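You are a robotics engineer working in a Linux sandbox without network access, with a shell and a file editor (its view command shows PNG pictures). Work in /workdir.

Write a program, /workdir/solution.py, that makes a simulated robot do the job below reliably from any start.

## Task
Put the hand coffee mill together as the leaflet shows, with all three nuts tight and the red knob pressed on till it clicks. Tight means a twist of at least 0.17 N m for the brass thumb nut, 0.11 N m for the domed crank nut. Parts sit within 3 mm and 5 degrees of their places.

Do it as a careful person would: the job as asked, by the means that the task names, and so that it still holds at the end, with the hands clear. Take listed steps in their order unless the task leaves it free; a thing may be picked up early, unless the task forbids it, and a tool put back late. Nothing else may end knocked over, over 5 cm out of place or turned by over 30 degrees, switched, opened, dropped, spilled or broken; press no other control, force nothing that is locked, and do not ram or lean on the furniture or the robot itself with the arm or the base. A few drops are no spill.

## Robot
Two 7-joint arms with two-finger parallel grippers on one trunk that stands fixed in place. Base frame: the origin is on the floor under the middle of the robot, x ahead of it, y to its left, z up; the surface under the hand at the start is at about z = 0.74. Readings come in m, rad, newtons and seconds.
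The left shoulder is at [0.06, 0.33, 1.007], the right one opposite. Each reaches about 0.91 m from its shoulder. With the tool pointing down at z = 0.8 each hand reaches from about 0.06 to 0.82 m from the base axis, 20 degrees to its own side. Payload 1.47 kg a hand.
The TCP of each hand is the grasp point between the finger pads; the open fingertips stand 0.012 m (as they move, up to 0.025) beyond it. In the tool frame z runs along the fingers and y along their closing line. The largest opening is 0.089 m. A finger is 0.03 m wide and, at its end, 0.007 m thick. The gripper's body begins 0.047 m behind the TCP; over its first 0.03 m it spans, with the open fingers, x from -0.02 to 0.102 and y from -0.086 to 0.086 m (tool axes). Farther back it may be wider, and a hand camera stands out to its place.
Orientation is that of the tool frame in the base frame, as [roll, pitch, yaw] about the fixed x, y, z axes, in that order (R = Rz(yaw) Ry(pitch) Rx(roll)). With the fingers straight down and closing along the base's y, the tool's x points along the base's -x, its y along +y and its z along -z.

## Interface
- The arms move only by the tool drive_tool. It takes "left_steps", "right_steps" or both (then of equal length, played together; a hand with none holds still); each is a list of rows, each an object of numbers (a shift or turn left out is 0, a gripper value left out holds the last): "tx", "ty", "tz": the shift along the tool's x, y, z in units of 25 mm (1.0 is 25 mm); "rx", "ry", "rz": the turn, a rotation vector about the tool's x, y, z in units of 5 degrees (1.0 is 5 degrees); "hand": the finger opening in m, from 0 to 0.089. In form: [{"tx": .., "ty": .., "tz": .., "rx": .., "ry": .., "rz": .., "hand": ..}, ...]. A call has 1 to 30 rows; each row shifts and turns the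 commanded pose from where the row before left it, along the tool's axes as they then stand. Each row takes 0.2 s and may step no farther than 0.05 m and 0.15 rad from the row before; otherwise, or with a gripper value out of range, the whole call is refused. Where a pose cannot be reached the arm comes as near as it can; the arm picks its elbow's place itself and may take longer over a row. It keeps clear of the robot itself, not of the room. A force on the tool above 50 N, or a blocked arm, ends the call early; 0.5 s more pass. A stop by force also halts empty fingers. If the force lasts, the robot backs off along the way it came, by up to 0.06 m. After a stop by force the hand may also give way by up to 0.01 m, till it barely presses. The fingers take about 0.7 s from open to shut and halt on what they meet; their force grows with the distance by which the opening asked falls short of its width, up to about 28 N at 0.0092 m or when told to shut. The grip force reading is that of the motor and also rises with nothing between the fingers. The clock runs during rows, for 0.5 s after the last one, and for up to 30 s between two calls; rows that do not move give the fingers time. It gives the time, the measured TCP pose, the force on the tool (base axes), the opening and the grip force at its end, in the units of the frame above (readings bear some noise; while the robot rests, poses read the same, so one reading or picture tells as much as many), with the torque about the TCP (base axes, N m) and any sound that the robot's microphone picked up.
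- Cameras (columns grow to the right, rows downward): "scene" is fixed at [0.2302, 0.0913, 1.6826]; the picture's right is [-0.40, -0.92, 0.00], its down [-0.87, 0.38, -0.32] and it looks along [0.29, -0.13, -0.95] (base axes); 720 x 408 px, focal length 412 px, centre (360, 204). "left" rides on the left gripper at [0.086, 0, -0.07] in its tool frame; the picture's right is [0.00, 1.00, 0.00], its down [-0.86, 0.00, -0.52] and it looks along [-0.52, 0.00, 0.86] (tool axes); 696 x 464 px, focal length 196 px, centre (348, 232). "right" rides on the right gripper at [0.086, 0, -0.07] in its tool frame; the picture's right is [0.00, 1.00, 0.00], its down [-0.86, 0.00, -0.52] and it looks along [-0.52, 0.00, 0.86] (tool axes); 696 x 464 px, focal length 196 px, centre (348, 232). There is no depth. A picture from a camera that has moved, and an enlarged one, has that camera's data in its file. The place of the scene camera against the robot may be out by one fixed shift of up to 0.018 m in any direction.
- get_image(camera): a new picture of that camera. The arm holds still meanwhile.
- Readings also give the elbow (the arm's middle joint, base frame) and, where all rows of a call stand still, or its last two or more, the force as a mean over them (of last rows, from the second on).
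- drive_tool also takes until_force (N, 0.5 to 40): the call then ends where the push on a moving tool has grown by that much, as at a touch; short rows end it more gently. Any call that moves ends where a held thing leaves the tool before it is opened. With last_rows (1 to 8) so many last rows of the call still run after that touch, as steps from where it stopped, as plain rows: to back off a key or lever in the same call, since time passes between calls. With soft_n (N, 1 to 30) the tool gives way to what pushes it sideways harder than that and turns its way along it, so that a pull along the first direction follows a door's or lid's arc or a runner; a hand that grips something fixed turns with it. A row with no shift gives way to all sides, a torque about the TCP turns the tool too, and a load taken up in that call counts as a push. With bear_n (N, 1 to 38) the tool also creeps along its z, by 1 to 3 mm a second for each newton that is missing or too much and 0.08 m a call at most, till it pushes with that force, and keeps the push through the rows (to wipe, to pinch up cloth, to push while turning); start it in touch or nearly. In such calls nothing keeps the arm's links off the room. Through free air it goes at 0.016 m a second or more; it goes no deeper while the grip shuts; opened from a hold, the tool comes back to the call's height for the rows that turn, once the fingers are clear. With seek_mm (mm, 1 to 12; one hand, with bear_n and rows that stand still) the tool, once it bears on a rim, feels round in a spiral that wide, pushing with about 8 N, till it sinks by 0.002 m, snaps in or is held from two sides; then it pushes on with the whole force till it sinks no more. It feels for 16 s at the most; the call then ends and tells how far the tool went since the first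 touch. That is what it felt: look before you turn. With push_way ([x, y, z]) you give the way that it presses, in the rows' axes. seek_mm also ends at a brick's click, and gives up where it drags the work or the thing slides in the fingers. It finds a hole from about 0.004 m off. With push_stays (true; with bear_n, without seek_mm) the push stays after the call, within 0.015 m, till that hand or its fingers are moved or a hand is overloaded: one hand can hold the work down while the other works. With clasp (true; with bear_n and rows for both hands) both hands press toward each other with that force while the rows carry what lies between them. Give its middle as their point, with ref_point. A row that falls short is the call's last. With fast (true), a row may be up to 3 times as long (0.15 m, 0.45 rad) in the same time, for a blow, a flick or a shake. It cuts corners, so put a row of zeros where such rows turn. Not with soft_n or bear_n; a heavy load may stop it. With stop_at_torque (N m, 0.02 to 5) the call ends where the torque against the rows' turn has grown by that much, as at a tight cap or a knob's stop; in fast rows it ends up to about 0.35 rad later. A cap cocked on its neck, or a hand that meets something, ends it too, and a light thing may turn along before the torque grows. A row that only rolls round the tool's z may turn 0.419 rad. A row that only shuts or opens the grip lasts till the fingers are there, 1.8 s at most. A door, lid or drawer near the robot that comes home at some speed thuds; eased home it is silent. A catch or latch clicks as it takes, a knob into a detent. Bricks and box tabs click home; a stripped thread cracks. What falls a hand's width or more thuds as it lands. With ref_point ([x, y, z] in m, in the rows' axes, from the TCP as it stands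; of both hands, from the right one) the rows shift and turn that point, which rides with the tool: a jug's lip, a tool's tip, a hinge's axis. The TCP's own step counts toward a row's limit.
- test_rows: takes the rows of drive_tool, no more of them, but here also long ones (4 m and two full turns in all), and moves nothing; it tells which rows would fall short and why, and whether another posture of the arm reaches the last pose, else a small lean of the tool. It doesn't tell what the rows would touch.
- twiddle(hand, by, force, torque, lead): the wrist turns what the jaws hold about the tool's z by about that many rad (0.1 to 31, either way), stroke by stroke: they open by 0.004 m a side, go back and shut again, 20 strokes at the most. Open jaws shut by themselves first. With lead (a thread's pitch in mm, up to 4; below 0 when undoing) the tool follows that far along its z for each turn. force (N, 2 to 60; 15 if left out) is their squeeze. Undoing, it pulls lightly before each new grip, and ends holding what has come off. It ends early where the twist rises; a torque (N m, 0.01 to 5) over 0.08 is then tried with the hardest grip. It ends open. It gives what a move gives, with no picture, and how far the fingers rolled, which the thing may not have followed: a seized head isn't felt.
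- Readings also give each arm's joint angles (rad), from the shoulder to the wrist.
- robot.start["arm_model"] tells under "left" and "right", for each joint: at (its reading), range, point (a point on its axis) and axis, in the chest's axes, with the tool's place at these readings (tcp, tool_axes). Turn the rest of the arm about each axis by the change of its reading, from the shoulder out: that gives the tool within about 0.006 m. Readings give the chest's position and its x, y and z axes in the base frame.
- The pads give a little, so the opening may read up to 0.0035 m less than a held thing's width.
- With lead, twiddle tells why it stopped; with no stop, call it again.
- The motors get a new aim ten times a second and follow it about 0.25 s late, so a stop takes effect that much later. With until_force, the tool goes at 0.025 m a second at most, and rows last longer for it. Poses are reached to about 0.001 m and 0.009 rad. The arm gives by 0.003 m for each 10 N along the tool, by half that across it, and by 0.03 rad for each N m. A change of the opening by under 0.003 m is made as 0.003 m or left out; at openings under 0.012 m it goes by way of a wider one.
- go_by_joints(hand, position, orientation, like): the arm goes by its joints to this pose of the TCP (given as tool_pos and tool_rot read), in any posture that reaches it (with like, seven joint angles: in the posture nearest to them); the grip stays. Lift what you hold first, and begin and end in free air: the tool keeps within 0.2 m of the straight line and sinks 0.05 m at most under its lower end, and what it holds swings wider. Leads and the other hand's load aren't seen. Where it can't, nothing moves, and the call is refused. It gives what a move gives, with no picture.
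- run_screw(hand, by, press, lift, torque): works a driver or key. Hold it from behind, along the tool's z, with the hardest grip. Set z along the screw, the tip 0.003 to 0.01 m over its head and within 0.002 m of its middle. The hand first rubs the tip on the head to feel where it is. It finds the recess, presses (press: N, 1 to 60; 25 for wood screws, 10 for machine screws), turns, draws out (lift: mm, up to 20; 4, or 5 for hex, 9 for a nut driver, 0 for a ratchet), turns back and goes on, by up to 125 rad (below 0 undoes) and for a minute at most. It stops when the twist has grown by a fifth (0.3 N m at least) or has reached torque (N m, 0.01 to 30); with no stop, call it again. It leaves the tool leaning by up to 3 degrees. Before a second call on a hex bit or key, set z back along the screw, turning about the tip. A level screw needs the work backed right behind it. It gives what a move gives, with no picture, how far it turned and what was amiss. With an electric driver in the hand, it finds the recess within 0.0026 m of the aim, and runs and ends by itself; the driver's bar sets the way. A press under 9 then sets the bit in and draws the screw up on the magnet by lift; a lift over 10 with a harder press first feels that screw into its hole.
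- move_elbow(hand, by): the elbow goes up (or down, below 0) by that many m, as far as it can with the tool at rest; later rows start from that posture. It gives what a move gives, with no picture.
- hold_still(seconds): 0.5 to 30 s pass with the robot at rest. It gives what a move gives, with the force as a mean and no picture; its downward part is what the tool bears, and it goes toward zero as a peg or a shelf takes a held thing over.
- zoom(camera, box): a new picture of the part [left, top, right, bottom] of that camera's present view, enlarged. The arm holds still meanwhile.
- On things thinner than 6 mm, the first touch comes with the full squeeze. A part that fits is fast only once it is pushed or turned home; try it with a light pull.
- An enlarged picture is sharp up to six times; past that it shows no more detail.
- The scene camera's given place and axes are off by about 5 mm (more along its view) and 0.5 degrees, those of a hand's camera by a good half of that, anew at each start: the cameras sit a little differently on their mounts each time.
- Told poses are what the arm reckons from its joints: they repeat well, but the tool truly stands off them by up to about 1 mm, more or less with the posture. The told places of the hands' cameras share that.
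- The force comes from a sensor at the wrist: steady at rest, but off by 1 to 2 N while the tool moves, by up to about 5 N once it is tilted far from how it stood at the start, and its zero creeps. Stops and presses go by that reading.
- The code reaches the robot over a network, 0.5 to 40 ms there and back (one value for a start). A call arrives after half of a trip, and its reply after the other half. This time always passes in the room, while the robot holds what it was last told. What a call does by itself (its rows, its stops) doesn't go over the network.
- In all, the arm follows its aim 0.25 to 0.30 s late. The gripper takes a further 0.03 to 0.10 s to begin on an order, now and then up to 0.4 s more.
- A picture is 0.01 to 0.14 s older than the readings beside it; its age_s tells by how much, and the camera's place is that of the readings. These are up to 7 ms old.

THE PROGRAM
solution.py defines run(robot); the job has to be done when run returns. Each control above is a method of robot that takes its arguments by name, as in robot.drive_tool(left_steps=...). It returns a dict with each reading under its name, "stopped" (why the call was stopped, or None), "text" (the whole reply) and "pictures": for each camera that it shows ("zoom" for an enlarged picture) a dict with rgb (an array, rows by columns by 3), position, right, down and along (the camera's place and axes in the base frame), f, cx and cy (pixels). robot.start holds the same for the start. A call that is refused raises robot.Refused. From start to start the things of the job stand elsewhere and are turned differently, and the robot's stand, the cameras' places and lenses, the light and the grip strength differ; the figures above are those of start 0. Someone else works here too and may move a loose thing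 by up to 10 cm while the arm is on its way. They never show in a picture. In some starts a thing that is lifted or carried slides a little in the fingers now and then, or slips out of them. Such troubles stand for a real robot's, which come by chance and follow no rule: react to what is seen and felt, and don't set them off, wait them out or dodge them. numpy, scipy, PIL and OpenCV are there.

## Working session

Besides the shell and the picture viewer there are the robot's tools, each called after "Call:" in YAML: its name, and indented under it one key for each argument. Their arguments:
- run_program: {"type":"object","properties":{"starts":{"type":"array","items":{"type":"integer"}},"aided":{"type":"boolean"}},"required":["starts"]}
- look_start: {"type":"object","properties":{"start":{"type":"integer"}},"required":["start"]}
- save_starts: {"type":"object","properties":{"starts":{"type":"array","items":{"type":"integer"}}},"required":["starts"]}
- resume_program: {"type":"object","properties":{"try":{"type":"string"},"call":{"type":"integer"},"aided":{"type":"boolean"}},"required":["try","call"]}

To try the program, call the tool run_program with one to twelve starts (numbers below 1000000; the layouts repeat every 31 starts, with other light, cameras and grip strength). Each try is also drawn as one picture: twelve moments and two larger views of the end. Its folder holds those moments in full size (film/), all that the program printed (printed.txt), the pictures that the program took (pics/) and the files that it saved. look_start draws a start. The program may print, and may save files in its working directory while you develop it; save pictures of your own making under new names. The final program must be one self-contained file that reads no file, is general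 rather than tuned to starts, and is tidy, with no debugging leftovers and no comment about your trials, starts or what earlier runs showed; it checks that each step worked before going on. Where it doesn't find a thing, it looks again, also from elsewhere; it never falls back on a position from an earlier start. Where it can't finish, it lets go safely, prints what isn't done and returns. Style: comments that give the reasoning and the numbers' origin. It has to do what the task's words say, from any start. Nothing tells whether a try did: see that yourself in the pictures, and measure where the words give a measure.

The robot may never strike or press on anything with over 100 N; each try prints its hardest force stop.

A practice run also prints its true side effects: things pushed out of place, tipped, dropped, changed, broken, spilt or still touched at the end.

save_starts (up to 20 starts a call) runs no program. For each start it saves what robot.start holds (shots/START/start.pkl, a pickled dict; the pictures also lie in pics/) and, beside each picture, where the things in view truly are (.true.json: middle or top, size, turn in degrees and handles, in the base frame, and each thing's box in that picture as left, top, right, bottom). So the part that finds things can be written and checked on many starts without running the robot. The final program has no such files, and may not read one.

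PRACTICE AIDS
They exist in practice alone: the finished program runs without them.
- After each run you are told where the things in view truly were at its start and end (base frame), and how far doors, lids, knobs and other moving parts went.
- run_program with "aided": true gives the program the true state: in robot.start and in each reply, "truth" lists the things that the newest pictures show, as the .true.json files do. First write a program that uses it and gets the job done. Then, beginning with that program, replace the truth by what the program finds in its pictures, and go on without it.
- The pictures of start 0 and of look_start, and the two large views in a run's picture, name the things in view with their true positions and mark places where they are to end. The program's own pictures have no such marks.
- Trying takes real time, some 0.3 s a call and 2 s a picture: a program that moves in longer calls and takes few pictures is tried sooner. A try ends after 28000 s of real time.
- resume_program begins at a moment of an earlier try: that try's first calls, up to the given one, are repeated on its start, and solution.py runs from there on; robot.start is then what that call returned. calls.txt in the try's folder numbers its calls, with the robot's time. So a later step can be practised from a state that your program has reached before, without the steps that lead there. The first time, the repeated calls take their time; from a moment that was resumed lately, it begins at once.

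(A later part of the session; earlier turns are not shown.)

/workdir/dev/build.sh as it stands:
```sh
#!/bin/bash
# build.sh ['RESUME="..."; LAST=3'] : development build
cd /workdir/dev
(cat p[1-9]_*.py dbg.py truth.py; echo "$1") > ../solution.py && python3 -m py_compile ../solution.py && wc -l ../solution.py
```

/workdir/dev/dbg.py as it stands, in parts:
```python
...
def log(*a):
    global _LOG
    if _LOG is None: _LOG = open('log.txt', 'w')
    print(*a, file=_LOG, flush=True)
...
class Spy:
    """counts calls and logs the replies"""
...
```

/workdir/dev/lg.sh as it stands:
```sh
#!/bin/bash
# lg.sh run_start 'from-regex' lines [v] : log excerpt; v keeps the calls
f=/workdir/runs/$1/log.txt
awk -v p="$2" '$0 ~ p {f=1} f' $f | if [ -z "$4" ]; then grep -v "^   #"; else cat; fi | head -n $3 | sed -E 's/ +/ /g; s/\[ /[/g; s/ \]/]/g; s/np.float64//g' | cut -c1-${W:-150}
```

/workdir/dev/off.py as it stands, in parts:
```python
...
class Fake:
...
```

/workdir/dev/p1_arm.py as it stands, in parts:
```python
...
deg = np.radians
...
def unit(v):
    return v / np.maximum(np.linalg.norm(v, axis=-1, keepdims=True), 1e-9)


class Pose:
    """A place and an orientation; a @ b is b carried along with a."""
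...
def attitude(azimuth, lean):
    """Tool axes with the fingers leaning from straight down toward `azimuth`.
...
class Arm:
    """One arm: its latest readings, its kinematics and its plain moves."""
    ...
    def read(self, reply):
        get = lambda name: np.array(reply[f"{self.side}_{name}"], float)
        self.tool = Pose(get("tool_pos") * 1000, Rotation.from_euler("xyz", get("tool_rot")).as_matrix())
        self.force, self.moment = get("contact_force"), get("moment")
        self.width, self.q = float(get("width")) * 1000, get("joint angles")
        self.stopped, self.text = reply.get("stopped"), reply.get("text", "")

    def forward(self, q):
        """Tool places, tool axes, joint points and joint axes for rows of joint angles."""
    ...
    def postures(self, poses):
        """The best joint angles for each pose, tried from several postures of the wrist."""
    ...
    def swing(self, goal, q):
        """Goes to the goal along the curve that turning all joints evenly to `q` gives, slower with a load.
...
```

View /workdir/runs/041_start32/film.png

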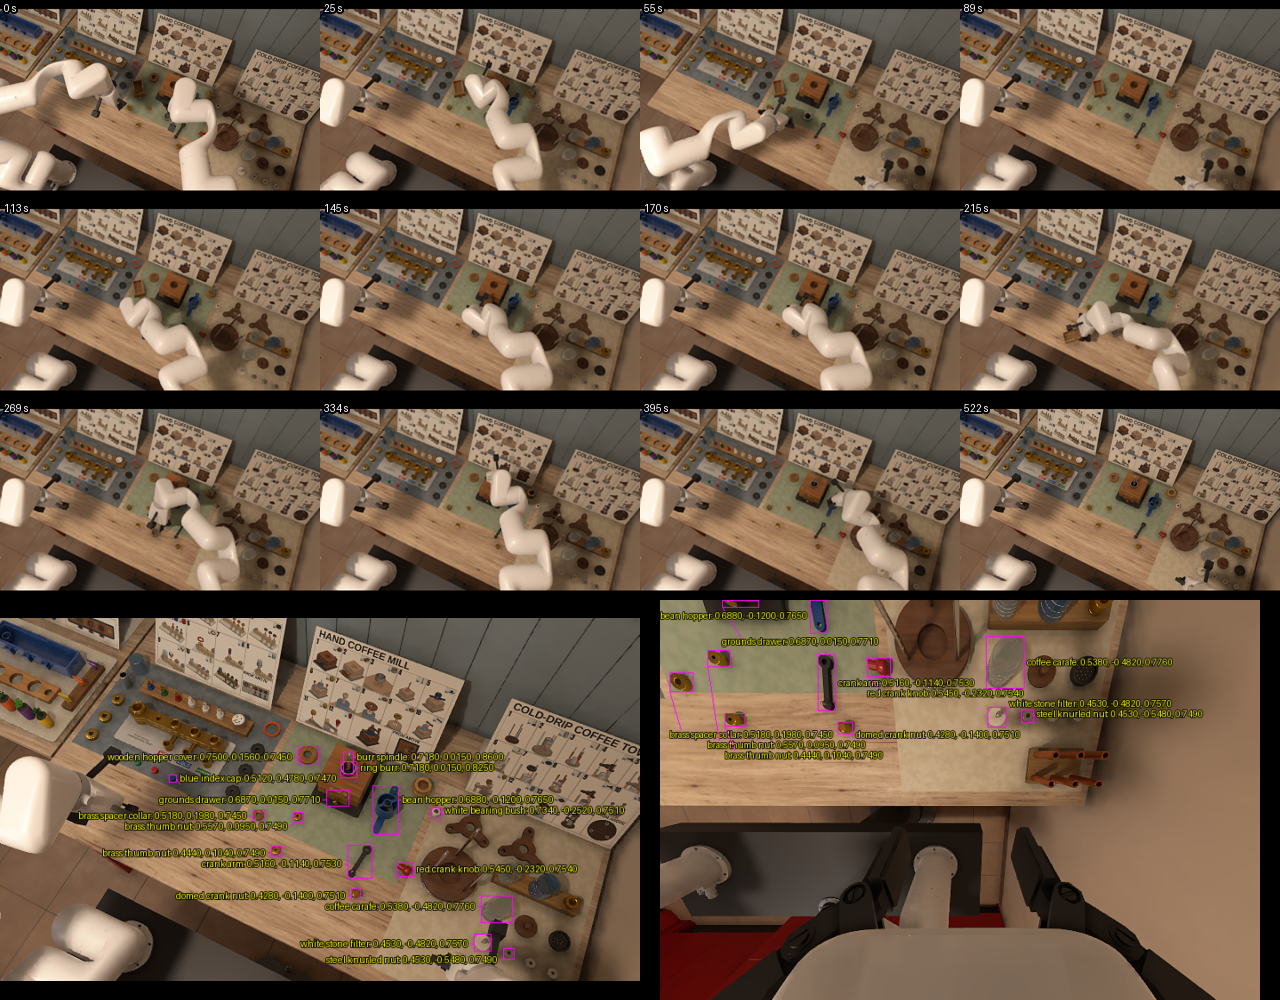

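```bash
cd /workdir; cat runs/040_start40/printed.txt | cut -c1-200 | head -50; diff runs/040_start40/solution.py runs/039_start40/solution.py | tail -50; python3 - <<'E'
import pickle
d=pickle.load(open('/workdir/shots/0/start.pkl','rb'))
import pprint
pprint.pprint(d['arm_model'])
E
```

```text
1790,1819c1790
< def run(robot):
<     r = Spy(robot); arm = Arm(r, 'right', robot.start)
<     E = lambda p, e: Pose(p, Rotation.from_euler('xyz', e, degrees=True).as_matrix())
<     def go(P, q=None):
<         q = arm.postures([P])[0][0] if q is None else np.array(q)
<         try:
<             arm.swing(P, q); log('asked', q, 'got', arm.q)
<         except robot.Refused as e: log('refused', P.p, q, e)
<     def rows(P, q):
<         q = arm.solve([P], [q])[0][0]
<         n = int(np.abs(q - arm.q).sum() / 0.12) + 2
<         p, R, _, _ = arm.forward(np.linspace(arm.q, q, n + 1))
<         poses = [Pose(a, b) for a, b in zip(p, R)][1:-1] + [P]
<         for i in range(0, n, 30): arm.drive(poses[i:i + 30])
<         log('rows', n, 'asked', q, 'got', arm.q, 'err', arm.tool.p - P.p)
<     A = E([461.82, -40.78, 1041.2], [-179.85, -0.11, -7.39])
<     B = E([601.75, -137.63, 1153.57], [-176.25, -87.48, 12.9]); qb = [0.4, -0.02, 0, 2.46, 0.15, -0.83, -0.09]
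<     C = E([621.54, -130.6, 1083.57], [-176.25, -87.48, 12.9]); qc = [0.39, 0.22, 0, 2.42, 0.12, -1.03, -0.05]
<     D = E([652.64, -119.55, 973.57], [-176.25, -87.48, 12.9]); qd = [0.38, 0.61, 0, 2.25, 0.09, -1.25, -0.02]
<     go(A); go(B, qb); go(A); go(C, qc); go(A)
<     rows(C, qc); rows(D, qd); rows(B, qb); rows(A, arm.postures([A])[0][0])
<     rng = np.random.default_rng(1)
<     for k in range(14):
<         P = Pose([rng.uniform(350, 620), rng.uniform(-300, 50), rng.uniform(980, 1060)], attitude(rng.uniform(-2.6, 2.6), deg(rng.uniform(10, 50))))
<         q, m = arm.postures([P])
<         if m[0] > 0.03: rows(P, q[0])
<     for k in range(10):
<         P = Pose([rng.uniform(350, 620), rng.uniform(-300, 50), rng.uniform(980, 1060)], attitude(rng.uniform(-2.6, 2.6), deg(rng.uniform(10, 50))))
<         q, m = arm.postures([P])
<         if m[0] > 0.03: go(P, q[0])
---
> 
{'left': {'at': [0.70686,
                 -0.19199,
                 -0.22637,
                 2.03505,
                 -0.04625,
                 1.29294,
                 -2.64173],
          'axis': [[0.0, 0.0, -1.0],
                   [0.6495, 0.7604, 0.0],
                   [0.1451, -0.124, -0.9816],
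                   [0.4654, 0.8841, -0.0428],
                   [-0.8457, 0.4584, 0.2731],
                   [0.4769, 0.8789, 0.0016],
                   [-0.0018, -0.0008, 1.0]],
          'point': [[0.06, 0.33, 0.0],
                    [0.06, 0.33, 0.0],
                    [0.0175, 0.3663, 0.2876],
                    [0.0633, 0.3427, 0.2974],
                    [0.3732, 0.1786, 0.2783],
                    [0.3732, 0.1786, 0.2783],
                    [0.4402, 0.1424, 0.1814]],
          'range': [[-3.05433, 3.05433],
                    [-2.02458, 2.05949],
                    [-3.05433, 3.05433],
                    [-0.05236, 3.15905],
                    [-3.05433, 3.05433],
                    [-1.65806, 3.10669],
                    [-3.05433, 3.05433]],
          'slides': [False, False, False, False, False, False, False],
          'tcp': [0.4404, 0.1426, 0.0316],
          'tool_axes': [[-1.0, -0.0028, -0.0018],
                        [-0.0028, 1.0, 0.0008],
                        [0.0018, 0.0008, -1.0]]},
 'right': {'at': [1.13481,
                  -0.50265,
                  -0.44104,
                  2.01987,
                  -0.20682,
                  1.57935,
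                  -2.40245],
           'axis': [[0.0, 0.0, 1.0],
                    [-0.9064, 0.4224, 0.0],
                    [-0.2035, -0.4366, 0.8763],
                    [-0.6616, 0.7211, 0.2057],
                    [0.7385, 0.6742, 0.012],
                    [-0.6742, 0.7385, 0.0004],
                    [0.0022, 0.0026, -1.0]],
           'point': [[0.06, -0.33, 0.0],
                     [0.06, -0.33, 0.0],
                     [0.0004, -0.4579, 0.2568],
                     [0.0383, -0.4297, 0.2796],
                     [0.3013, -0.2112, 0.3596],
                     [0.3013, -0.2112, 0.3596],
                     [0.3576, -0.1597, 0.2628]],
           'range': [[-3.05433, 3.05433],
                     [-2.02458, 2.05949],
                     [-3.05433, 3.05433],
                     [-0.05236, 3.15905],
                     [-3.05433, 3.05433],
                     [-1.65806, 3.10669],
                     [-3.05433, 3.05433]],
           'slides': [False, False, False, False, False, False, False],
           'tcp': [0.358, -0.1593, 0.113],
           'tool_axes': [[-1.0, -0.0007, -0.0022],
                         [-0.0007, 1.0, 0.0026],
                         [0.0022, 0.0026, -1.0]]}}
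```

View /workdir/runs/041_start32/film/10_395s.png

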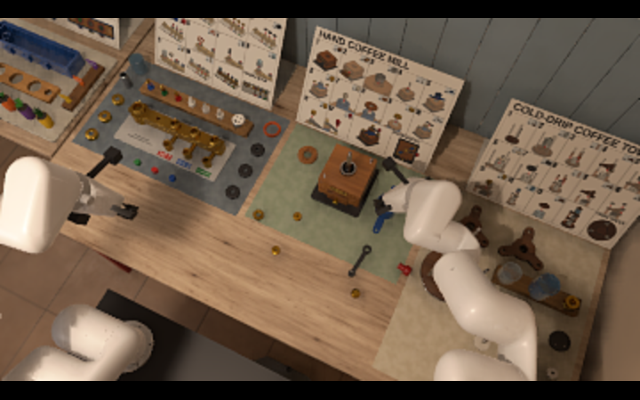

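```bash
cd /workdir; grep -v "^   #" runs/040_start40/log.txt | cut -c1-170; grep -h "^plan hopper" runs/039_*/log.txt runs/041_*/log.txt; grep -c leant runs/039_*/log.txt
```

```text
   T grounds drawer [621. 127. 759.] 73.0 [ 65. 111.  39.]
   T ring burr [ 563. -247.  752.] -91.0 [44. 44. 24.]
   T burr spindle [ 716. -279.  816.] -90.0 [ 28.  28. 128.]
   T bean hopper [ 638. -170.  765.] -45.0 [118. 118.  50.]
   T white bearing bush [ 399. -172.  751.] 8.0 [24. 24. 23.]
   T wooden hopper cover [732. 144. 745.] -178.0 [60. 60. 11.]
   T brass spacer collar [525. 159. 745.] -95.0 [32. 32. 10.]
   T crank arm [419. 154. 753.] 144.0 [102.  25.  27.]
   T brass thumb nut [505.  86. 749.] -100.0 [25. 25. 19.]
   T brass thumb nut [ 469. -106.  749.] -154.0 [25. 25. 19.]
   T domed crank nut [ 390. -270.  751.] 1.0 [25. 25. 23.]
   T red crank knob [480. -22. 754.] 172.0 [28. 28. 38.]
   T coffee mill box [660. -35. 791.] -90.0 [150. 166. 103.]
asked [0.62 0.05 0.   1.77 0.   1.32 0.75] got [ 0.79  0.05 -0.17  1.77  0.01  1.32  0.74]
asked [ 0.4  -0.02  0.    2.46  0.15 -0.83 -0.09] got [ 2.28 -0.96 -1.31  2.34  0.56 -1.19 -1.31]
asked [0.62 0.05 0.   1.77 0.   1.32 0.75] got [ 0.81  0.05 -0.19  1.77  0.01  1.32  0.74]
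asked [ 0.39  0.22  0.    2.42  0.12 -1.03 -0.05] got [ 1.51  1.21 -1.7   2.38 -0.32 -1.15  1.4 ]
asked [0.62 0.05 0.   1.77 0.   1.32 0.75] got [ 0.71  0.05 -0.09  1.77  0.01  1.31  0.75]
rows 39 asked [ 0.39  0.22  0.    2.42  0.12 -1.03 -0.05] got [ 0.57  0.22 -0.2   2.43  0.1  -1.02  0.  ] err [-0.04  0.6  -0.37]
rows 12 asked [ 0.38  0.61 -0.    2.25  0.09 -1.25 -0.02] got [ 0.52  0.62 -0.17  2.25  0.09 -1.24  0.07] err [0.06 0.25 0.43]
rows 16 asked [ 0.4  -0.02  0.    2.46  0.15 -0.83 -0.09] got [ 0.56 -0.02 -0.16  2.46  0.15 -0.83 -0.1 ] err [ 0.35 -0.07  0.53]
rows 36 asked [0.62 0.05 0.   1.77 0.   1.32 0.75] got [ 0.67  0.05 -0.04  1.77  0.    1.32  0.76] err [0.28 0.28 0.7 ]
rows 33 asked [ 0.55  0.35  0.    1.54  0.39  1.35 -1.89] got [ 0.46  0.38  0.11  1.51  0.35  1.37 -1.84] err [ 3.21 -0.66 -0.43]
rows 38 asked [ 0.7  -0.    0.    1.96 -0.1   1.01  0.49] got [ 0.71 -0.   -0.01  1.96 -0.09  1.01  0.49] err [0.   0.2  0.06]
rows 27 asked [ 0.28  0.1   0.    1.87  0.42  1.07 -1.4 ] got [ 0.42  0.11 -0.14  1.87  0.43  1.07 -1.41] err [0.55 0.45 0.12]
rows 44 asked [ 0.37 -0.11 -0.    2.05 -0.35  1.34  2.01] got [ 0.42 -0.11 -0.05  2.05 -0.35  1.34  2.02] err [ 0.36  0.89 -0.75]
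rows 71 asked [-0.    0.71  0.    1.01  0.54  2.09 -2.39] got [-0.2   0.72  0.36  1.03  0.37  2.03 -2.28] err [-0.4   0.16 -0.42]
rows 60 asked [ 0.69  0.8  -0.    0.91 -0.58  2.08  2.34] got [ 1.04  0.9  -0.76  0.94 -0.14  1.98  2.1 ] err [-0.09 -0.13  0.45]
rows 82 asked [-0.13 -0.19  0.    2.16  0.64  1.24 -1.8 ] got [ 0.27 -0.21 -0.36  2.17  0.57  1.2  -1.75] err [-0.74  0.05  0.72]
rows 35 asked [ 0.11  0.05 -0.    1.89 -0.08  1.    0.36] got [ 0.25  0.04 -0.15  1.89 -0.07  1.    0.35] err [-0.07 -0.66  0.41]
rows 46 asked [ 0.89  0.64 -0.    1.09 -0.64  1.83  2.11] got [ 0.85  0.54 -0.13  1.23 -0.5   1.66  1.77] err [ 27.24 -44.52  -6.14]
rows 13 asked [ 0.69  0.5  -0.    1.24 -0.45  2.01  2.46] got [ 0.87  0.5  -0.27  1.25 -0.36  1.97  2.37] err [ 1.34 -0.91 -0.84]
rows 57 asked [ 0.47  0.19  0.    1.78  0.32  1.05 -1.24] got [ 0.25  0.2   0.24  1.78  0.27  1.04 -1.21] err [ 0.01 -0.48 -0.13]
rows 19 asked [ 0.59 -0.19  0.    2.1   0.54  1.18 -1.57] got [ 0.28 -0.2   0.27  2.09  0.59  1.22 -1.61] err [ 0.28 -0.83  1.  ]
rows 18 asked [-0.33 -0.52  0.    2.5   0.82  1.22 -1.8 ] got [-0.07 -0.53 -0.21  2.51  0.72  1.14 -1.72] err [ 0.31 -0.88 -1.06]
rows 14 asked [-0.19 -0.3   0.    2.32  0.84  1.41 -2.05] got [ 0.09 -0.3  -0.25  2.33  0.79  1.36 -2.  ] err [ 0.39 -0.23  0.25]
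asked [ 0.83 -0.51 -0.    2.41 -0.62  1.12  1.47] got [ 0.78 -0.52  0.04  2.41 -0.6   1.1   1.45]
asked [ 0.35 -0.47  0.    2.43  0.87  1.15 -1.71] got [ 0.35 -0.47  0.    2.43  0.86  1.15 -1.71]
asked [ 0.57  0.23 -0.    1.65 -0.65  1.66  2.14] got [ 0.58  0.23 -0.02  1.66 -0.65  1.65  2.14]
asked [ 0.99 -0.1  -0.    2.11 -0.43  1.19  1.82] got [ 0.95 -0.09  0.05  2.1  -0.42  1.2   1.81]
asked [ 0.25  0.33 -0.    1.46 -0.11  1.69  2.83] got [ 0.26  0.33 -0.02  1.46 -0.11  1.69  2.83]
asked [ 0.28 -0.51  0.11  2.51 -0.69  0.87  1.4 ] got [ 0.26 -0.51  0.13  2.51 -0.68  0.86  1.39]
asked [ 0.66 -0.36 -0.31  2.45  0.39  0.36 -0.67] got [ 0.68 -0.36 -0.33  2.45  0.36  0.36 -0.66]
asked [ 0.38  0.04  0.    1.9   0.28  1.41 -2.28] got [ 0.51  0.04 -0.13  1.9   0.28  1.41 -2.28]
asked [-0.23 -0.42  0.    2.46  0.71  1.22 -1.89] got [-0.21 -0.42 -0.02  2.46  0.71  1.22 -1.89]
asked [ 0.41 -0.73 -0.05  2.69  0.28  0.76 -0.65] got [ 0.42 -0.74 -0.05  2.69  0.27  0.76 -0.64]
plan hopper 4.9 ('right', 30, 71)
plan hopper 4.8 ('left', 30, -165)
plan hopper 4.8 ('left', 30, -169)
plan hopper 4.8 ('right', 30, 60)
plan hopper 5.0 ('right', 30, 72)
plan hopper 5.0 ('right', 30, 73)
plan hopper 5.0 ('right', 30, 73)
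plan hopper 5.0 ('right', 30, 73)
plan hopper 5.0 ('right', 30, 72)
plan hopper 4.9 ('right', 30, 55)
plan hopper 4.9 ('right', 30, 55)
plan hopper 4.9 ('right', 30, 55)
plan hopper 4.9 ('right', 30, 55)
plan hopper 4.9 ('right', 30, 55)
plan hopper 4.9 ('right', 30, 60)
plan hopper 5.0 ('right', 30, 72)
plan hopper 4.9 ('right', 30, 60)
plan hopper 4.9 ('right', 30, 60)
plan hopper 4.9 ('right', 30, 60)
plan hopper 4.9 ('right', 30, 60)
plan hopper 4.9 ('right', 30, 60)
plan hopper 5.0 ('right', 30, 60)
plan hopper 5.0 ('right', 30, 60)
plan hopper 5.0 ('right', 30, -102)
plan hopper 5.1 ('right', 30, 72)
plan hopper 5.0 ('right', 30, 57)
plan hopper 5.0 ('right', 30, 58)
plan hopper 5.1 ('right', 30, 57)
plan hopper 5.0 ('right', 30, 58)
plan hopper 5.0 ('right', 30, 55)
plan hopper 4.9 ('right', 30, 56)
plan hopper 4.9 ('right', 30, -165)
plan hopper 5.0 ('right', 30, 60)
plan hopper 5.0 ('right', 30, 46)
plan hopper 5.0 ('right', 30, 46)
plan hopper 5.0 ('right', 30, 119)
plan hopper 5.0 ('right', 30, 118)
runs/039_start31/log.txt:0
runs/039_start32/log.txt:0
runs/039_start36/log.txt:0
runs/039_start38/log.txt:0
runs/039_start40/log.txt:0
```

```bash
cd /workdir/dev; cat > /tmp/a.py <<'E'
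exec(open('/workdir/dev/off.py').read())
arm=Arm(None,'right',Fake(0).start)
def chk(a,b):
    p,R,_,_=arm.forward(np.linspace(a,b,41))
    d=unit(p[-1]-p[0]); off=np.linalg.norm((p-p[0])-np.outer((p-p[0])@d,d),axis=1)
    print('dev %.0f sink %.0f'%(off.max(), min(p[0,2],p[-1,2])-p[:,2].min()))
A=[0.79,0.05,-0.17,1.77,0.01,1.32,0.74]
chk(A,[0.4,-0.02,0,2.46,0.15,-0.83,-0.09]); chk(A,[2.28,-0.96,-1.31,2.34,0.56,-1.19,-1.31])
chk(A,[0.39,0.22,0,2.42,0.12,-1.03,-0.05]); chk(A,[1.51,1.21,-1.7,2.38,-0.32,-1.15,1.4])
E
python3 /tmp/a.py; grep -n "def swing" -A22 old/v039/p1_arm.py; grep -n "def travel" -A45 old/v039/p6_hands.py | tail -22; grep -h -i "refus" ../runs/039*/log.txt | head
```

```text
dev 96 sink 8
dev 244 sink 0
dev 105 sink 30
dev 219 sink 168
231:    def swing(self, goal, q):
232-        angles = Rotation.from_matrix(goal.R).as_euler("xyz")
233-        self.read(self.robot.go_by_joints(hand=self.side, position=(goal.p / 1000).tolist(),
234-                                          orientation=angles.tolist(), like=list(map(float, q))))
235-        self.aim, self.idle_force = self.tool if self.stopped else goal, self.force
236-        self.check_load()
237-
238-    def grip(self, width):
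239-        self.drive([self.aim], hand=width)
240-
241-    def picture(self, box):
242-        return View(self.robot.zoom(camera=self.side, box=box)["pictures"]["zoom"], self)
243-
244-    def look(self, centre, radius):
245-        """An enlarged picture that holds a ball of this radius round `centre`."""
246-        x, y, z = (self.tool @ self.camera).inward(np.asarray(centre, float))
247-        half = int(np.clip(196 * radius * (x * x + y * y + z * z) / max(z, 20) ** 3, 39, 232))
248-        u = int(np.clip(348 + 196 * x / z, 1.5 * half, 696 - 1.5 * half))
249-        v = int(np.clip(232 + 196 * y / z, half, 464 - half))
250-        return self.picture([max(0, u - 3 * half // 2), v - half, min(696, u + 3 * half // 2), v + half])
76-                return False
77-            room = clearance(arm, path, arm.width, solids, load)
78-            return p[:, 2].min() > p[[0, -1], 2].min() - 45 and room.min() > min(15, room[0] - 1, room[-1] - 1)
79-
80-        out, home = retreats(arm.tool, arm.q), retreats(goal, q[0])
81-        middle = Pose([450, 150 * arm.sign, 1060], attitude(0, deg(30)))
82-        pairs = sorted(np.ndindex(len(out), len(home)), key=sum)
83-        for detour in ([], [(middle, arm.postures([middle])[0][0])]):
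84-            for i, j in pairs:
85-                way = [out[i]] * (i > 0) + detour + [home[j]] * (j > 0) + [home[0]]
86-                postures = [arm.q] + [angles for _, angles in way]
87-                if all(map(free, postures, postures[1:])):
88-                    try:
89-                        for pose, angles in way:
90-                            arm.swing(pose, angles)
91-                            if arm.stopped:
92-                                raise Trouble(f"the {arm.side} arm was stopped on its way: {arm.stopped}")
93-                        return
94-                    except self.robot.Refused as refusal:  # DEV
95-                        log("REFUSED", refusal)  # DEV
96-                    except self.robot.Refused:
97-                        continue
REFUSED it found no way there; nothing moved
REFUSED it found no way there; nothing moved
REFUSED it found no way there; nothing moved
REFUSED it found no way there; nothing moved
```

```bash
cd /workdir/dev; cat > x5.py <<'E'
def run(robot):
    r = Spy(robot); arms = [Arm(r, s, robot.start) for s in ('left', 'right')]
    def go(arm, P, q=None):
        q = arm.postures([P])[0][0] if q is None else np.array(q)
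        try:
            arm.read(r.go_by_joints(hand=arm.side, position=(P.p / 1000).tolist(), orientation=Rotation.from_matrix(P.R).as_euler('xyz').tolist(), like=list(map(float, q))))
            arm.aim = P
            log('go', P.p, 'asked', q, 'got', arm.q, 'BAD' * int(np.abs(q - arm.q)[[1, 3, 5]].max() > 0.15))
        except robot.Refused as e: log('refused', P.p, q, e)
    def rows(arm, P):
        q = arm.postures([P])[0][0]
        try: arm.swing(P, q)
        except Trouble as t: log(t)
        el = lambda q: arm.forward(np.array([q]))[2][0, 3]
        log('rows asked', q, 'got', arm.q, 'elbow', el(arm.q) - el(q))
        arm.read(r.move_elbow(hand=arm.side, by=0.2))
        log('   elbow up', arm.q, el(arm.q) - el(q), 'tool', arm.tool.p - P.p, arm.stopped)
    left, arm = arms
    go(left, Pose([310, 400, 1070], attitude(0, deg(15))))
    A = Pose([460, -40, 1080], attitude(0, deg(30)))
    for x, y, b in ((660, -120, 10), (560, -100, 0), (700, -100, 40)):
        for lean in (55, 65, 75, 85, 95):
            go(arm, A); log('lean', lean); go(arm, Pose([x, y, 1130], attitude(deg(b), deg(lean))))
    go(arm, A)
    rng = np.random.default_rng(1)
    for k in range(10):
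        P = Pose([rng.uniform(500, 680), rng.uniform(-250, 50), rng.uniform(1040, 1100)], attitude(rng.uniform(-1.2, 1.2), deg(rng.uniform(30, 95))))
        q, m = arm.postures([P])
        if m[0] > 0.03: rows(arm, P)
E
./build.sh "$(cat x5.py)"
```

```text
1955 ../solution.py
```

Call:
run_program:
  starts: [40]
  aided: true

```text
start 40: the program ran to its end; ended at 158 s after 55 calls; force stops 0; side effects: none; picture: runs/042_start40/film.png
truly, at the start (base frame, m): grounds drawer middle [0.621, 0.127, 0.759], turned 73.0 degrees; ring burr middle [0.563, -0.247, 0.752], turned -91.0 degrees; burr spindle middle [0.716, -0.279, 0.816], turned -90.0 degrees; bean hopper middle [0.638, -0.17, 0.765], turned -45.0 degrees; white bearing bush middle [0.399, -0.172, 0.751], turned 8.0 degrees; wooden hopper cover middle [0.732, 0.144, 0.745], turned -178.0 degrees; brass spacer collar middle [0.525, 0.159, 0.745], turned -95.0 degrees; crank arm middle [0.419, 0.154, 0.753], turned 144.0 degrees; brass thumb nut middle [0.505, 0.086, 0.749], turned -100.0 degrees; brass thumb nut middle [0.469, -0.106, 0.749], turned -154.0 degrees; domed crank nut middle [0.39, -0.27, 0.751], turned 1.0 degrees; red crank knob middle [0.48, -0.022, 0.754], turned 172.0 degrees; black handwheel middle [0.498, 0.248, 0.746], turned -90.0 degrees; black handwheel middle [0.574, 0.248, 0.746], turned -90.0 degrees; black handwheel middle [0.65, 0.248, 0.746], turned -90.0 degrees; drip tower stand middle [0.533, -0.395, 0.854], turned -90.0 degrees
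truly, at the end (base frame, m): grounds drawer middle [0.621, 0.127, 0.759], turned 73.0 degrees; ring burr middle [0.563, -0.247, 0.752], turned -91.0 degrees; burr spindle middle [0.716, -0.279, 0.816], turned -90.0 degrees; bean hopper middle [0.638, -0.17, 0.765], turned -45.0 degrees; white bearing bush middle [0.399, -0.172, 0.751], turned 8.0 degrees; wooden hopper cover middle [0.732, 0.144, 0.745], turned -178.0 degrees; brass spacer collar middle [0.525, 0.159, 0.745], turned -95.0 degrees; crank arm middle [0.419, 0.154, 0.753], turned 144.0 degrees; brass thumb nut middle [0.505, 0.086, 0.749], turned -100.0 degrees; brass thumb nut middle [0.469, -0.106, 0.749], turned -154.0 degrees; domed crank nut middle [0.39, -0.27, 0.751], turned 1.0 degrees; red crank knob middle [0.48, -0.022, 0.754], turned 172.0 degrees; coffee mill box middle [0.66, -0.035, 0.791], turned -90.0 degrees; blue index cap middle [0.462, 0.428, 0.747], turned -90.0 degrees; red index cap middle [0.462, 0.488, 0.747], turned -90.0 degrees; green index cap middle [0.462, 0.548, 0.747], turned -90.0 degrees
```

```bash
cd /workdir; grep -v "^   [#T]" runs/042_start40/log.txt | grep -v "^go \[ 460" | sed -E 's/ +/ /g' | cut -c1-170; grep move_ runs/042_start40/log.txt | head -4 | cut -c1-300
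```

```text
go [ 310. 400. 1070.] asked [-0.18 -1. -0.1 2.56 -0.02 1.32 -0.24] got [-0.18 -1. -0.1 2.56 -0.02 1.33 -0.24] 
lean 55
go [ 660. -120. 1130.] asked [ 0.32 -0. -0. 2.02 -0.6 0.21 0.67] got [ 0.41 0. -0.09 2.01 -0.6 0.21 0.67] 
lean 65
go [ 660. -120. 1130.] asked [ 0.24 0.02 0. 1.98 -1.44 0.06 1.47] got [ 0.35 0.02 -0.11 1.98 -1.44 0.06 1.47] 
lean 75
go [ 660. -120. 1130.] asked [ 0.54 0.12 0.01 2.15 0.74 -0.54 -0.57] got [ 0.55 0.11 -0.01 2.15 0.73 -0.53 -0.56] 
lean 85
go [ 660. -120. 1130.] asked [ 0.49 0.2 0. 2.21 0.45 -0.81 -0.29] got [-0.59 0.92 1.59 2.08 0.58 -1.22 -1.3 ] BAD
lean 95
go [ 660. -120. 1130.] asked [ 0.47 0.33 0. 2.2 0.34 -1.07 -0.19] got [ 2.03 -0.66 -1.48 2.19 -2.81 0.91 2.21] BAD
lean 55
go [ 560. -100. 1130.] asked [ 0.51 -0.25 -0. 2.2 -0.98 0.51 1.23] got [ 0.52 -0.25 -0.01 2.2 -0.96 0.51 1.21] 
lean 65
go [ 560. -100. 1130.] asked [ 0.51 -0.27 -0. 2.25 -1.41 0.46 1.62] got [ 0.48 -0.27 0.02 2.25 -1.42 0.45 1.63] 
lean 75
go [ 560. -100. 1130.] asked [ 0.54 -0.27 -0. 2.29 -1.82 0.54 2.01] got [ 0.52 -0.27 0.02 2.29 -1.81 0.53 2.01] 
lean 85
go [ 560. -100. 1130.] asked [ 0.83 0.11 0. 2.3 1.03 -1.03 -0.61] got [-0.42 0.63 1.51 2.22 0.86 -1.49 -1.03] BAD
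lean 95
go [ 560. -100. 1130.] asked [ 0.79 0.22 -0. 2.34 0.84 -1.25 -0.43] got [ 0.4 -0.23 0.23 2.41 -2.3 0.89 2.52] BAD
lean 55
go [ 700. -100. 1130.] asked [ 0.31 0.16 -0. 1.77 0.85 0.42 -1.04] got [ 0.38 0.16 -0.08 1.76 0.88 0.43 -1.06] 
lean 65
go [ 700. -100. 1130.] asked [ 0.33 0.15 0. 1.81 1.36 0.34 -1.51] got [ 0.37 0.15 -0.04 1.81 1.35 0.35 -1.5 ] 
lean 75
go [ 700. -100. 1130.] asked [ 0.31 0.15 0. 1.83 1.88 0.39 -2.01] got [ 0.32 0.15 -0.01 1.83 1.87 0.4 -2. ] 
lean 85
go [ 700. -100. 1130.] asked [ 0.07 0.42 0. 1.86 -0.91 -0.83 0.65] got [ 0.94 0.9 -1.34 1.72 -0.67 -1.29 1.31] BAD
lean 95
go [ 700. -100. 1130.] asked [ 0.1 0.51 0. 1.87 -0.7 -1.04 0.46] got [ 0.35 0.17 -0.13 1.96 2.46 0.79 -2.56] BAD
rows asked [ 0.54 0.15 -0. 1.92 1.02 0.48 -1.33] got [ 0.67 0.15 -0.14 1.92 1.05 0.5 -1.35] elbow [-2.31 4.29 -0.12]
 elbow up [ 0.67 0.15 -0.14 1.92 1.05 0.5 -1.34] [-2.8 4.01 0.07] tool [-0.13 -0.34 -0.05] None
rows asked [ 0.64 0.1 0. 1.83 -0.39 0.76 0.74] got [ 0.97 0.11 -0.35 1.83 -0.34 0.74 0.71] elbow [-5.81 7.62 -0.12]
 elbow up [ 0.97 0.11 -0.35 1.83 -0.34 0.74 0.71] [-5.81 7.62 -0.12] tool [-0.5 0.59 -0.25] None
rows asked [ 0.4 0.05 -0. 2.05 0.87 0.29 -1.04] got [ 0.65 0.05 -0.25 2.05 0.9 0.3 -1.06] elbow [-1.3 3.19 -0.03]
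 elbow up [ 0.65 0.05 -0.25 2.05 0.89 0.3 -1.05] [-1.04 3.32 -0.1 ] tool [-0.23 0.66 0.02] None
rows asked [ 0.49 -0.05 -0. 2.03 -0.92 1.03 1.65] got [ 0.68 -0.06 -0.19 2.04 -0.93 1.03 1.65] elbow [ 0.32 -3.36 0.15]
 elbow up [ 0.68 -0.06 -0.19 2.04 -0.93 1.03 1.65] [ 0.32 -3.36 0.15] tool [ 0.47 -1.01 0.31] None
rows asked [-0.1 0.23 0. 2.07 1.82 1.36 -2.33] got [ 0.14 0.23 -0.26 2.07 1.85 1.41 -2.32] elbow [ 0.22 14.95 0.12]
 elbow up [ 0.14 0.24 -0.26 2.07 1.86 1.41 -2.32] [ 0.76 15.03 -0.11] tool [-0.07 -0.22 0.09] None
rows asked [ 0.82 0.56 -0. 1.65 -1.57 1.65 2.2 ] got [ 1.51 0.79 -0.96 1.67 -1.11 1.23 2.12] elbow [-78.21 79.69 -35.68]
 elbow up [ 0.9 0.56 -0.1 1.65 -1.54 1.62 2.2 ] [-6.86 6.86 -0.54] tool [0.34 0.03 0.29] None
rows asked [ 0.1 -0.22 0. 2.33 1.79 0.54 -2.04] got [ 0.02 -0.23 0.07 2.33 1.8 0.56 -2.03] elbow [-0.59 4.77 -0.05]
 elbow up [ 0.02 -0.23 0.07 2.33 1.8 0.55 -2.03] [-0.59 4.77 -0.05] tool [-0.39 0.84 0.59] None
rows asked [ 0.18 0.06 0. 1.9 -0.27 0.62 0.46] got [-0.03 0.06 0.22 1.91 -0.29 0.62 0.47] elbow [-0.18 -3.23 0.17]
 elbow up [-0.03 0.06 0.22 1.91 -0.29 0.62 0.47] [-0.18 -3.23 0.17] tool [-0.51 0.42 -0.22] None
rows asked [ 0.92 0.49 -0. 1.6 -1.53 1.46 2.09] got [ 0.77 0.5 0.2 1.61 -1.6 1.52 2.09] elbow [ 14.01 -10.94 -0.54]
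 elbow up [ 0.77 0.5 0.2 1.61 -1.6 1.52 2.09] [ 13.75 -11.04 -0.35] tool [-0.54 -0.19 -0.18] None
rows asked [ 0.85 0.38 -0. 1.72 -1.4 1.62 2.12] got [ 0.72 0.38 0.16 1.73 -1.45 1.67 2.12] elbow [ 8.63 -8.23 0.04]
 elbow up [ 0.72 0.38 0.16 1.72 -1.45 1.67 2.12] [ 9.05 -7.93 -0.27] tool [-1.11 0.73 -0.28] None
   #34 t99.5 r move_ 0 {'by': 0.2} p[ 592.    34.8 1048.6] F[0.5, 0.2, -0.1] M[-0.01, 0.03, 0.09] w88.9 right hand out of reach, approached as far as the arm can: row 1
   #36 t104.0 r move_ 0 {'by': 0.2} p[ 575.7   -1.1 1064.3] F[0.3, 0.4, -0.1] M[-0.07, 0.03, -0.02] w88.9 right hand out of reach, approached as far as the arm can: row 1
   #38 t107.2 r move_ 0 {'by': 0.2} p[ 635.4  -87.9 1059.8] F[0.5, 0.7, 0.2] M[-0.1, 0.05, 0.01] w88.9 right hand out of reach, approached as far as the arm can: row 1
   #40 t113.2 r move_ 0 {'by': 0.2} p[ 582.1 -210.8 1064.5] F[0.4, 0.2, -0.2] M[-0.07, 0.0, -0.08] w88.9 right hand out of reach, approached as far as the arm can: row 1
```

```bash
cd /workdir; grep "^go \[ 460" runs/042_start40/log.txt | grep -c BAD; W=200 dev/lg.sh 041_start31 '== stand the spindle' 60 | grep -v "^ T"; echo ...; W=200 dev/lg.sh 041_start31 '== tighten the first' 30
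```

```text
0
== stand the spindle in call 92 clock 200.4 real 354 cpu 50
plan spindle 3.6 ('right', 30, 7)
look spindle [743.39 -238.89 752.] [1.12 2.01 -0.] -0.0 sup 0.40 colour 0.95
look spindle [744.17 -239.72 752.] [0.78 -0.83 0.] -0.0 sup 0.54 colour 0.94
gauge spindle [-0.65 -0.33 0.95] [-2.12 -2.87 -0.01] sup [0.46 0.46 0.44 0.38] 
gauge spindle [7.1 0.14 5.28] [2.51 -75.87 -0.1] sup [0.61 0.58 0.74 0.6] SLID
mill [669.32 -34.33 740.] [1.08 2.66 0.] 0.2 sup 0.59
insert spindle 0 [0. 0. 0.] short 46.1 [0. -0.2 2.6]
insert spindle 1 [0. 0. 0.] short 45.8 [0. 0.2 1.8]
insert spindle 2 [0. 0.8 0.] short 46.2 [0.1 0.1 2.]
insert spindle 3 [-0.69 0.4 0.] short 46.0 [-0.6 -0.1 2.1]
insert spindle 4 [-0.69 -0.4 0.] short 46.0 [0. 0.6 1.8]
insert spindle 5 [-0. -0.8 0.] short 45.9 [-0.6 -0.1 2.]
insert spindle 6 [0.69 -0.4 0.] short 46.0 [-0.5 -0.1 2.]
insert spindle 7 [0.69 0.4 0.] short 46.1 [-0.1 0. 2.]
insert spindle 8 [0. 1.7 0.] short 46.3 [-0.2 -0.1 2.1]
insert spindle 9 [-1.2 1.2 0.] short 6.3 [0.1 -1. 2.]
insert spindle 1 [0. 0. 0.] short 6.0 [0.5 -0.2 1.8]
insert spindle 2 [0. 0.8 0.] short 6.1 [1.7 -1.6 0.7]
insert spindle 3 [-0.69 0.4 0.] short 6.1 [1.1 -1.3 1.5]
insert spindle 4 [-0.69 -0.4 0.] short 5.7 [1.3 -0.6 1.9]
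insert spindle 5 [-0. -0.8 0.] short 6.2 [0.8 -0.1 2.1]
insert spindle 6 [0.69 -0.4 0.] short 5.9 [0.9 -0.6 1.9]
insert spindle 7 [0.69 0.4 0.] short 5.9 [0. -1.1 1.6]
insert spindle 8 [0. 1.7 0.] short 6.1 [1.1 -2.2 1.3]
insert spindle 9 [-1.2 1.2 0.] short 5.9 [1.5 -2.4 2.]
insert spindle 10 [-1.7 0. 0.] short 5.9 [1.1 -1. 1.8]
insert spindle 11 [-1.2 -1.2 0.] short 6.0 [0.1 -0.7 1.6]
insert spindle 12 [-0. -1.7 0.] short 5.8 [0. 0.5 1.4]
insert spindle 13 [1.2 -1.2 0.] short 6.2 [-0.8 0.5 1.9]
insert spindle 14 [1.7 -0. 0.] short 6.3 [0. 0.2 1.3]
insert spindle 15 [1.2 1.2 0.] short 6.1 [1.3 -1.2 0.5]
TROUBLE stand the spindle in the spindle does not go in
mill? [669.95 -34.07 740.] 0.2 match 0.69 sup 0.46
== stand the spindle in call 168 clock 315.1 real 571 cpu 55
plan spindle 3.7 ('left', 30, 97)
look spindle [395.17 -5.1 740.] [1.89 2.14 0.] -0.0 sup 0.54 colour 0.86
look spindle [394.82 -5.29 740.] [-0.35 -0.2 0.] -0.0 sup 0.53 colour 0.86
...
== tighten the first thumb nut call 207 clock 400.2 real 702 cpu 64
plan thumb nut 4.3 ('left', 30, -8)
look thumb nut [490.97 -143.7 740.] [-0.33 -2.37 -0.] 0.0 sup 0.78 colour 0.48
look thumb nut [491.2 -143.42 740.] [0.23 0.28 -0.] -0.0 sup 0.81 colour 0.56
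 T brass thumb nut [491. -142. 810.] -144.0 [25. 25. 19.]
gauge thumb nut [0.39 -0.01 -0.3] [0.19 -26.55 -0.01] sup [0.83 0.74 0.78 0.85] 
 T brass thumb nut [605. 51. 869.] 156.0 [25. 25. 19.]
gauge thumb nut [-0.08 0.01 -0.24] [-0.04 4.09 -0.] sup [0.8 0.77 0.8 0.63] 
mill [667.82 -37.21 740.] [-0.83 -2.73 0.] -0.5 sup 0.57
 T brass thumb nut [620. 14. 861.] 155.0 [25. 25. 19.]
 T brass thumb nut [619. 14. 855.] 155.0 [25. 25. 19.]
 T brass thumb nut [619. 14. 846.] 155.0 [25. 25. 19.]
insert thumb nut 0 [0. 0. 0.] short 0.9 [0.4 0. 0.7]
after thumb nut [-0.15 -0.53 0.86] sup 0.81
stroke left 30.0 [16. -104.] 9.2
TROUBLE tighten the first thumb nut the left arm has no free way to [613. 11. 892.]
mill? [668.94 -34.99 740.] 0.1 match 0.49 sup 0.52
== tighten the first thumb nut call 230 clock 448.1 real 778 cpu 78
stroke left 30.0 [16. -104.] 9.2
nut [-49.08 48.78 97.45] sup 0.87
nut [-49.11 48.83 96.7] sup 0.82
nut [-49.28 48.93 95.83] sup 0.85
 T brass thumb nut [619. 15. 844.] -7.0 [25. 25. 19.]
nut [-49.48 48.86 94.17] sup 0.90
 T brass thumb nut [619. 15. 842.] 144.0 [25. 25. 19.]
nut [-49.54 48.87 92.78] sup 0.90
nut [-49.73 49.29 91.85] sup 0.84
 T brass thumb nut [618. 15. 840.] 121.0 [25. 25. 19.]
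nut [-49.56 49.61 91.3] sup 0.83
nut [-49.81 49.36 90.72] sup 0.86
```

```bash
cd /workdir; ls runs/041_start31/ov/*.jpg | sed -n 18,50p | xargs -n1 basename | tr '\n' ' '; W=200 dev/lg.sh 041_start31 '== stand the spindle' 32 v; cat dev/mont.py
```

```text
018_held.jpg 019_mill.jpg 020_mill.jpg 021_look.jpg 022_look.jpg 023_held.jpg 024_held.jpg 025_mill.jpg 026_after.jpg 027_look.jpg 028_look.jpg 029_held.jpg 030_held.jpg 031_mill.jpg 032_wide.jpg 033_mill.jpg 034_look.jpg 035_look.jpg 036_held.jpg 037_held.jpg 038_mill.jpg 039_after.jpg 040_look.jpg 041_look.jpg 042_held.jpg 043_held.jpg 044_mill.jpg 045_after.jpg 046_look.jpg 047_look.jpg 048_held.jpg 049_held.jpg 050_mill.jpg == stand the spindle in call 92 clock 200.4 real 354 cpu 50
plan spindle 3.6 ('right', 30, 7)
 #93 t206.4 l drive 21 p[311.2 400.4 1071.3] F[-0.2, 0.0, 1.0] M[0.0, 0.01, 0.01] w53.8
 #94 t210.1 r drive 15 p[732.2 -238.6 903.2] F[-0.3, -0.6, 0.6] M[0.1, -0.03, 0.06] w34.6
 #95 t211.1 r drive 1 p[731.7 -239.7 901.6] F[0.4, -0.5, -0.5] M[0.06, 0.01, 0.04] w22.4
look spindle [743.39 -238.89 752.] [1.12 2.01 -0.] -0.0 sup 0.40 colour 0.95
 #97 t212.0 r drive 1 p[732.2 -240.9 890.1] F[0.3, -0.8, 0.1] M[0.11, 0.03, 0.06] w22.4
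 #98 t214.8 r drive 11 {'until_force': 6} p[731.9 -240.5 840.1] F[0.1, -0.8, 0.2] M[0.11, 0.01, 0.06] w22.4
look spindle [744.17 -239.72 752.] [0.78 -0.83 0.] -0.0 sup 0.54 colour 0.94
 #100 t216.2 r drive 1 p[731.9 -240.9 840.] F[0.3, -1.2, 0.1] M[0.06, 0.02, 0.04] w12.2
 #101 t217.8 r drive 5 p[731.9 -240.6 899.4] F[0.3, -0.3, -2.2] M[0.02, 0.04, 0.03] w12.2
 T burr spindle [743. -239. 876.] -90.0 [28. 28. 128.]
gauge spindle [-0.65 -0.33 0.95] [-2.12 -2.87 -0.01] sup [0.46 0.46 0.44 0.38] 
 #103 t221.4 r drive 11 p[612.9 -60.9 990.9] F[0.3, -0.6, -2.2] M[0.07, 0.02, 0.05] w12.2
 T burr spindle [623. -56. 968.] -75.0 [28. 28. 128.]
 #104 t222.6 r drive 3 p[626.6 -54.2 941.] F[0.4, -0.5, -2.0] M[0.05, 0.08, 0.05] w12.2
 T burr spindle [637. -50. 917.] -75.0 [28. 28. 128.]
gauge spindle [7.1 0.14 5.28] [2.51 -75.87 -0.1] sup [0.61 0.58 0.74 0.6] SLID
mill [669.32 -34.33 740.] [1.08 2.66 0.] 0.2 sup 0.59
 #106 t224.2 r drive 2 p[657.9 -39.5 926.7] F[0.6, -0.8, -2.5] M[0.09, 0.07, 0.09] w12.2
 T burr spindle [670. -34. 904.] -75.0 [28. 28. 128.]
 #107 t225.1 r drive 2 {'until_force': 5} p[658.4 -39.6 923.1] F[0.3, -0.6, 0.8] M[0.14, 0.04, 0.1] w12.2
 T burr spindle [671. -34. 900.] -75.0 [28. 28. 128.]
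 #108 t226.2 r drive 24 {'until_force': 3} p[658.2 -39.8 923.1] F[0.4, -0.7, 0.6] M[0.09, 0.09, 0.09] w12.2 stopped in row 3 (right hand): TOUCH
insert spindle 0 [0. 0. 0.] short 46.1 [0. -0.2 2.6]
 #109 t227.2 r drive 1 p[658.4 -39.9 923.9] F[0.8, -0.6, -2.1] M[0.06, 0.13, 0.07] w12.2
 #110 t228.7 r drive 26 {'until_force': 5} p[659. -39.5 922.8] F[0.4, -0.3, -0.2] M[0.03, 0.04, 0.05] w12.2 stopped in row 5 (right hand): TOUCH
insert spindle 1 [0. 0. 0.] short 45.8 [0. 0.2 1.8]
 #111 t229.7 r drive 1 p[658. -38.7 923.9] F[0.1, -0.4, -2.2] M[0.05, 0.01, 0.03] w12.2
 #112 t231.0 r drive 26 {'until_force': 5} p[659. -38.1 923.2] F[0.5, -0.4, 0.0] M[0.07, 0.02, 0.04] w12.2 stopped in row 4 (right hand): TOUCH
insert spindle 2 [0. 0.8 0.] short 46.2 [0.1 0.1 2.]
 #113 t232.0 r drive 1 p[657.4 -39.1 923.5] F[0.4, -0.5, -2.2] M[0.05, 0.06, 0.05] w12.2
import sys
from PIL import Image, ImageDraw
# mont.py out cols width files...
out,cols,w=sys.argv[1],int(sys.argv[2]),int(sys.argv[3]); fs=sys.argv[4:]
ims=[Image.open(f).convert('RGB') for f in fs]
ims=[i.resize((w,int(i.size[1]*w/i.size[0])),Image.LANCZOS) for i in ims]
h=max(i.size[1] for i in ims)
m=Image.new('RGB',(cols*w,h*((len(ims)+cols-1)//cols)))
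d=ImageDraw.Draw(m)
for k,i in enumerate(ims):
    m.paste(i,((k%cols)*w,(k//cols)*h)); d.text(((k%cols)*w+3,(k//cols)*h+3),fs[k].split('/')[-1][:-4],fill=(255,255,0))
m.save(out)
```

```bash
cd /workdir/runs/041_start31/ov; python3 ../../../dev/mont.py /tmp/m1.png 2 640 029_held.jpg 030_held.jpg 036_held.jpg 037_held.jpg; cd /workdir; grep -h "^gauge" runs/041*/log.txt | grep SLID | sed -E 's/ +/ /g'; grep -h "^gauge" runs/041*/log.txt | wc -l
```

```text
gauge spindle [7.1 0.14 5.28] [ 2.51 -75.87 -0.1 ] sup [0.61 0.58 0.74 0.6 ] SLID
gauge drawer [-0.5 -0.02 -0.73] [ 0.79 65.09 4.78] sup [0.38 0.42 0.54 0.43] SLID
gauge hopper [ 2.84 0.09 -4.96] [ -1.36 -35.88 -26.79] sup [0.62 0.68 0.66 0.71] SLID
gauge spindle [-1.93 0.43 1.29] [ 4.2 11.72 0.01] sup [0.46 0.58 0.36 0.38] SLID
gauge drawer [ 0.7 -0.02 0.23] [ 0.58 -90.54 -1.49] sup [0.51 0.73 0.73 0.64] SLID
gauge drawer [0.31 0.03 1.67] [-0.35 11.74 -1.46] sup [0.55 0.73 0.76 0.43] SLID
gauge collar [-0.16 -0.08 -0.73] [ 0.11 61.05 0.02] sup [0.41 0.45 0.48 0.41] SLID
gauge drawer [-0.48 0.11 2.4 ] [-1.37 0.22 7.92] sup [0.56 0.66 0.62 0.53] SLID
gauge thumb nut [-8.42 0.17 2.68] [ 0.58 -142.03 -0.05] sup [0.57 0.81 0.8 0.81] SLID
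gauge drawer [-0.53 -0.12 1.7 ] [-1.22 -4.34 -1.58] sup [0.52 0.68 0.55 0.45] SLID
gauge ring burr [ 0.41 -0.15 -1.06] [ 1.04 -20.6 -0.06] sup [0.7 0.72 0.71 0.78] SLID
gauge crank [-1.29 -0.01 -0.28] [ -0.83 138.57 -29.98] sup [0.33 0.59 0.56 0.47] SLID
151
```

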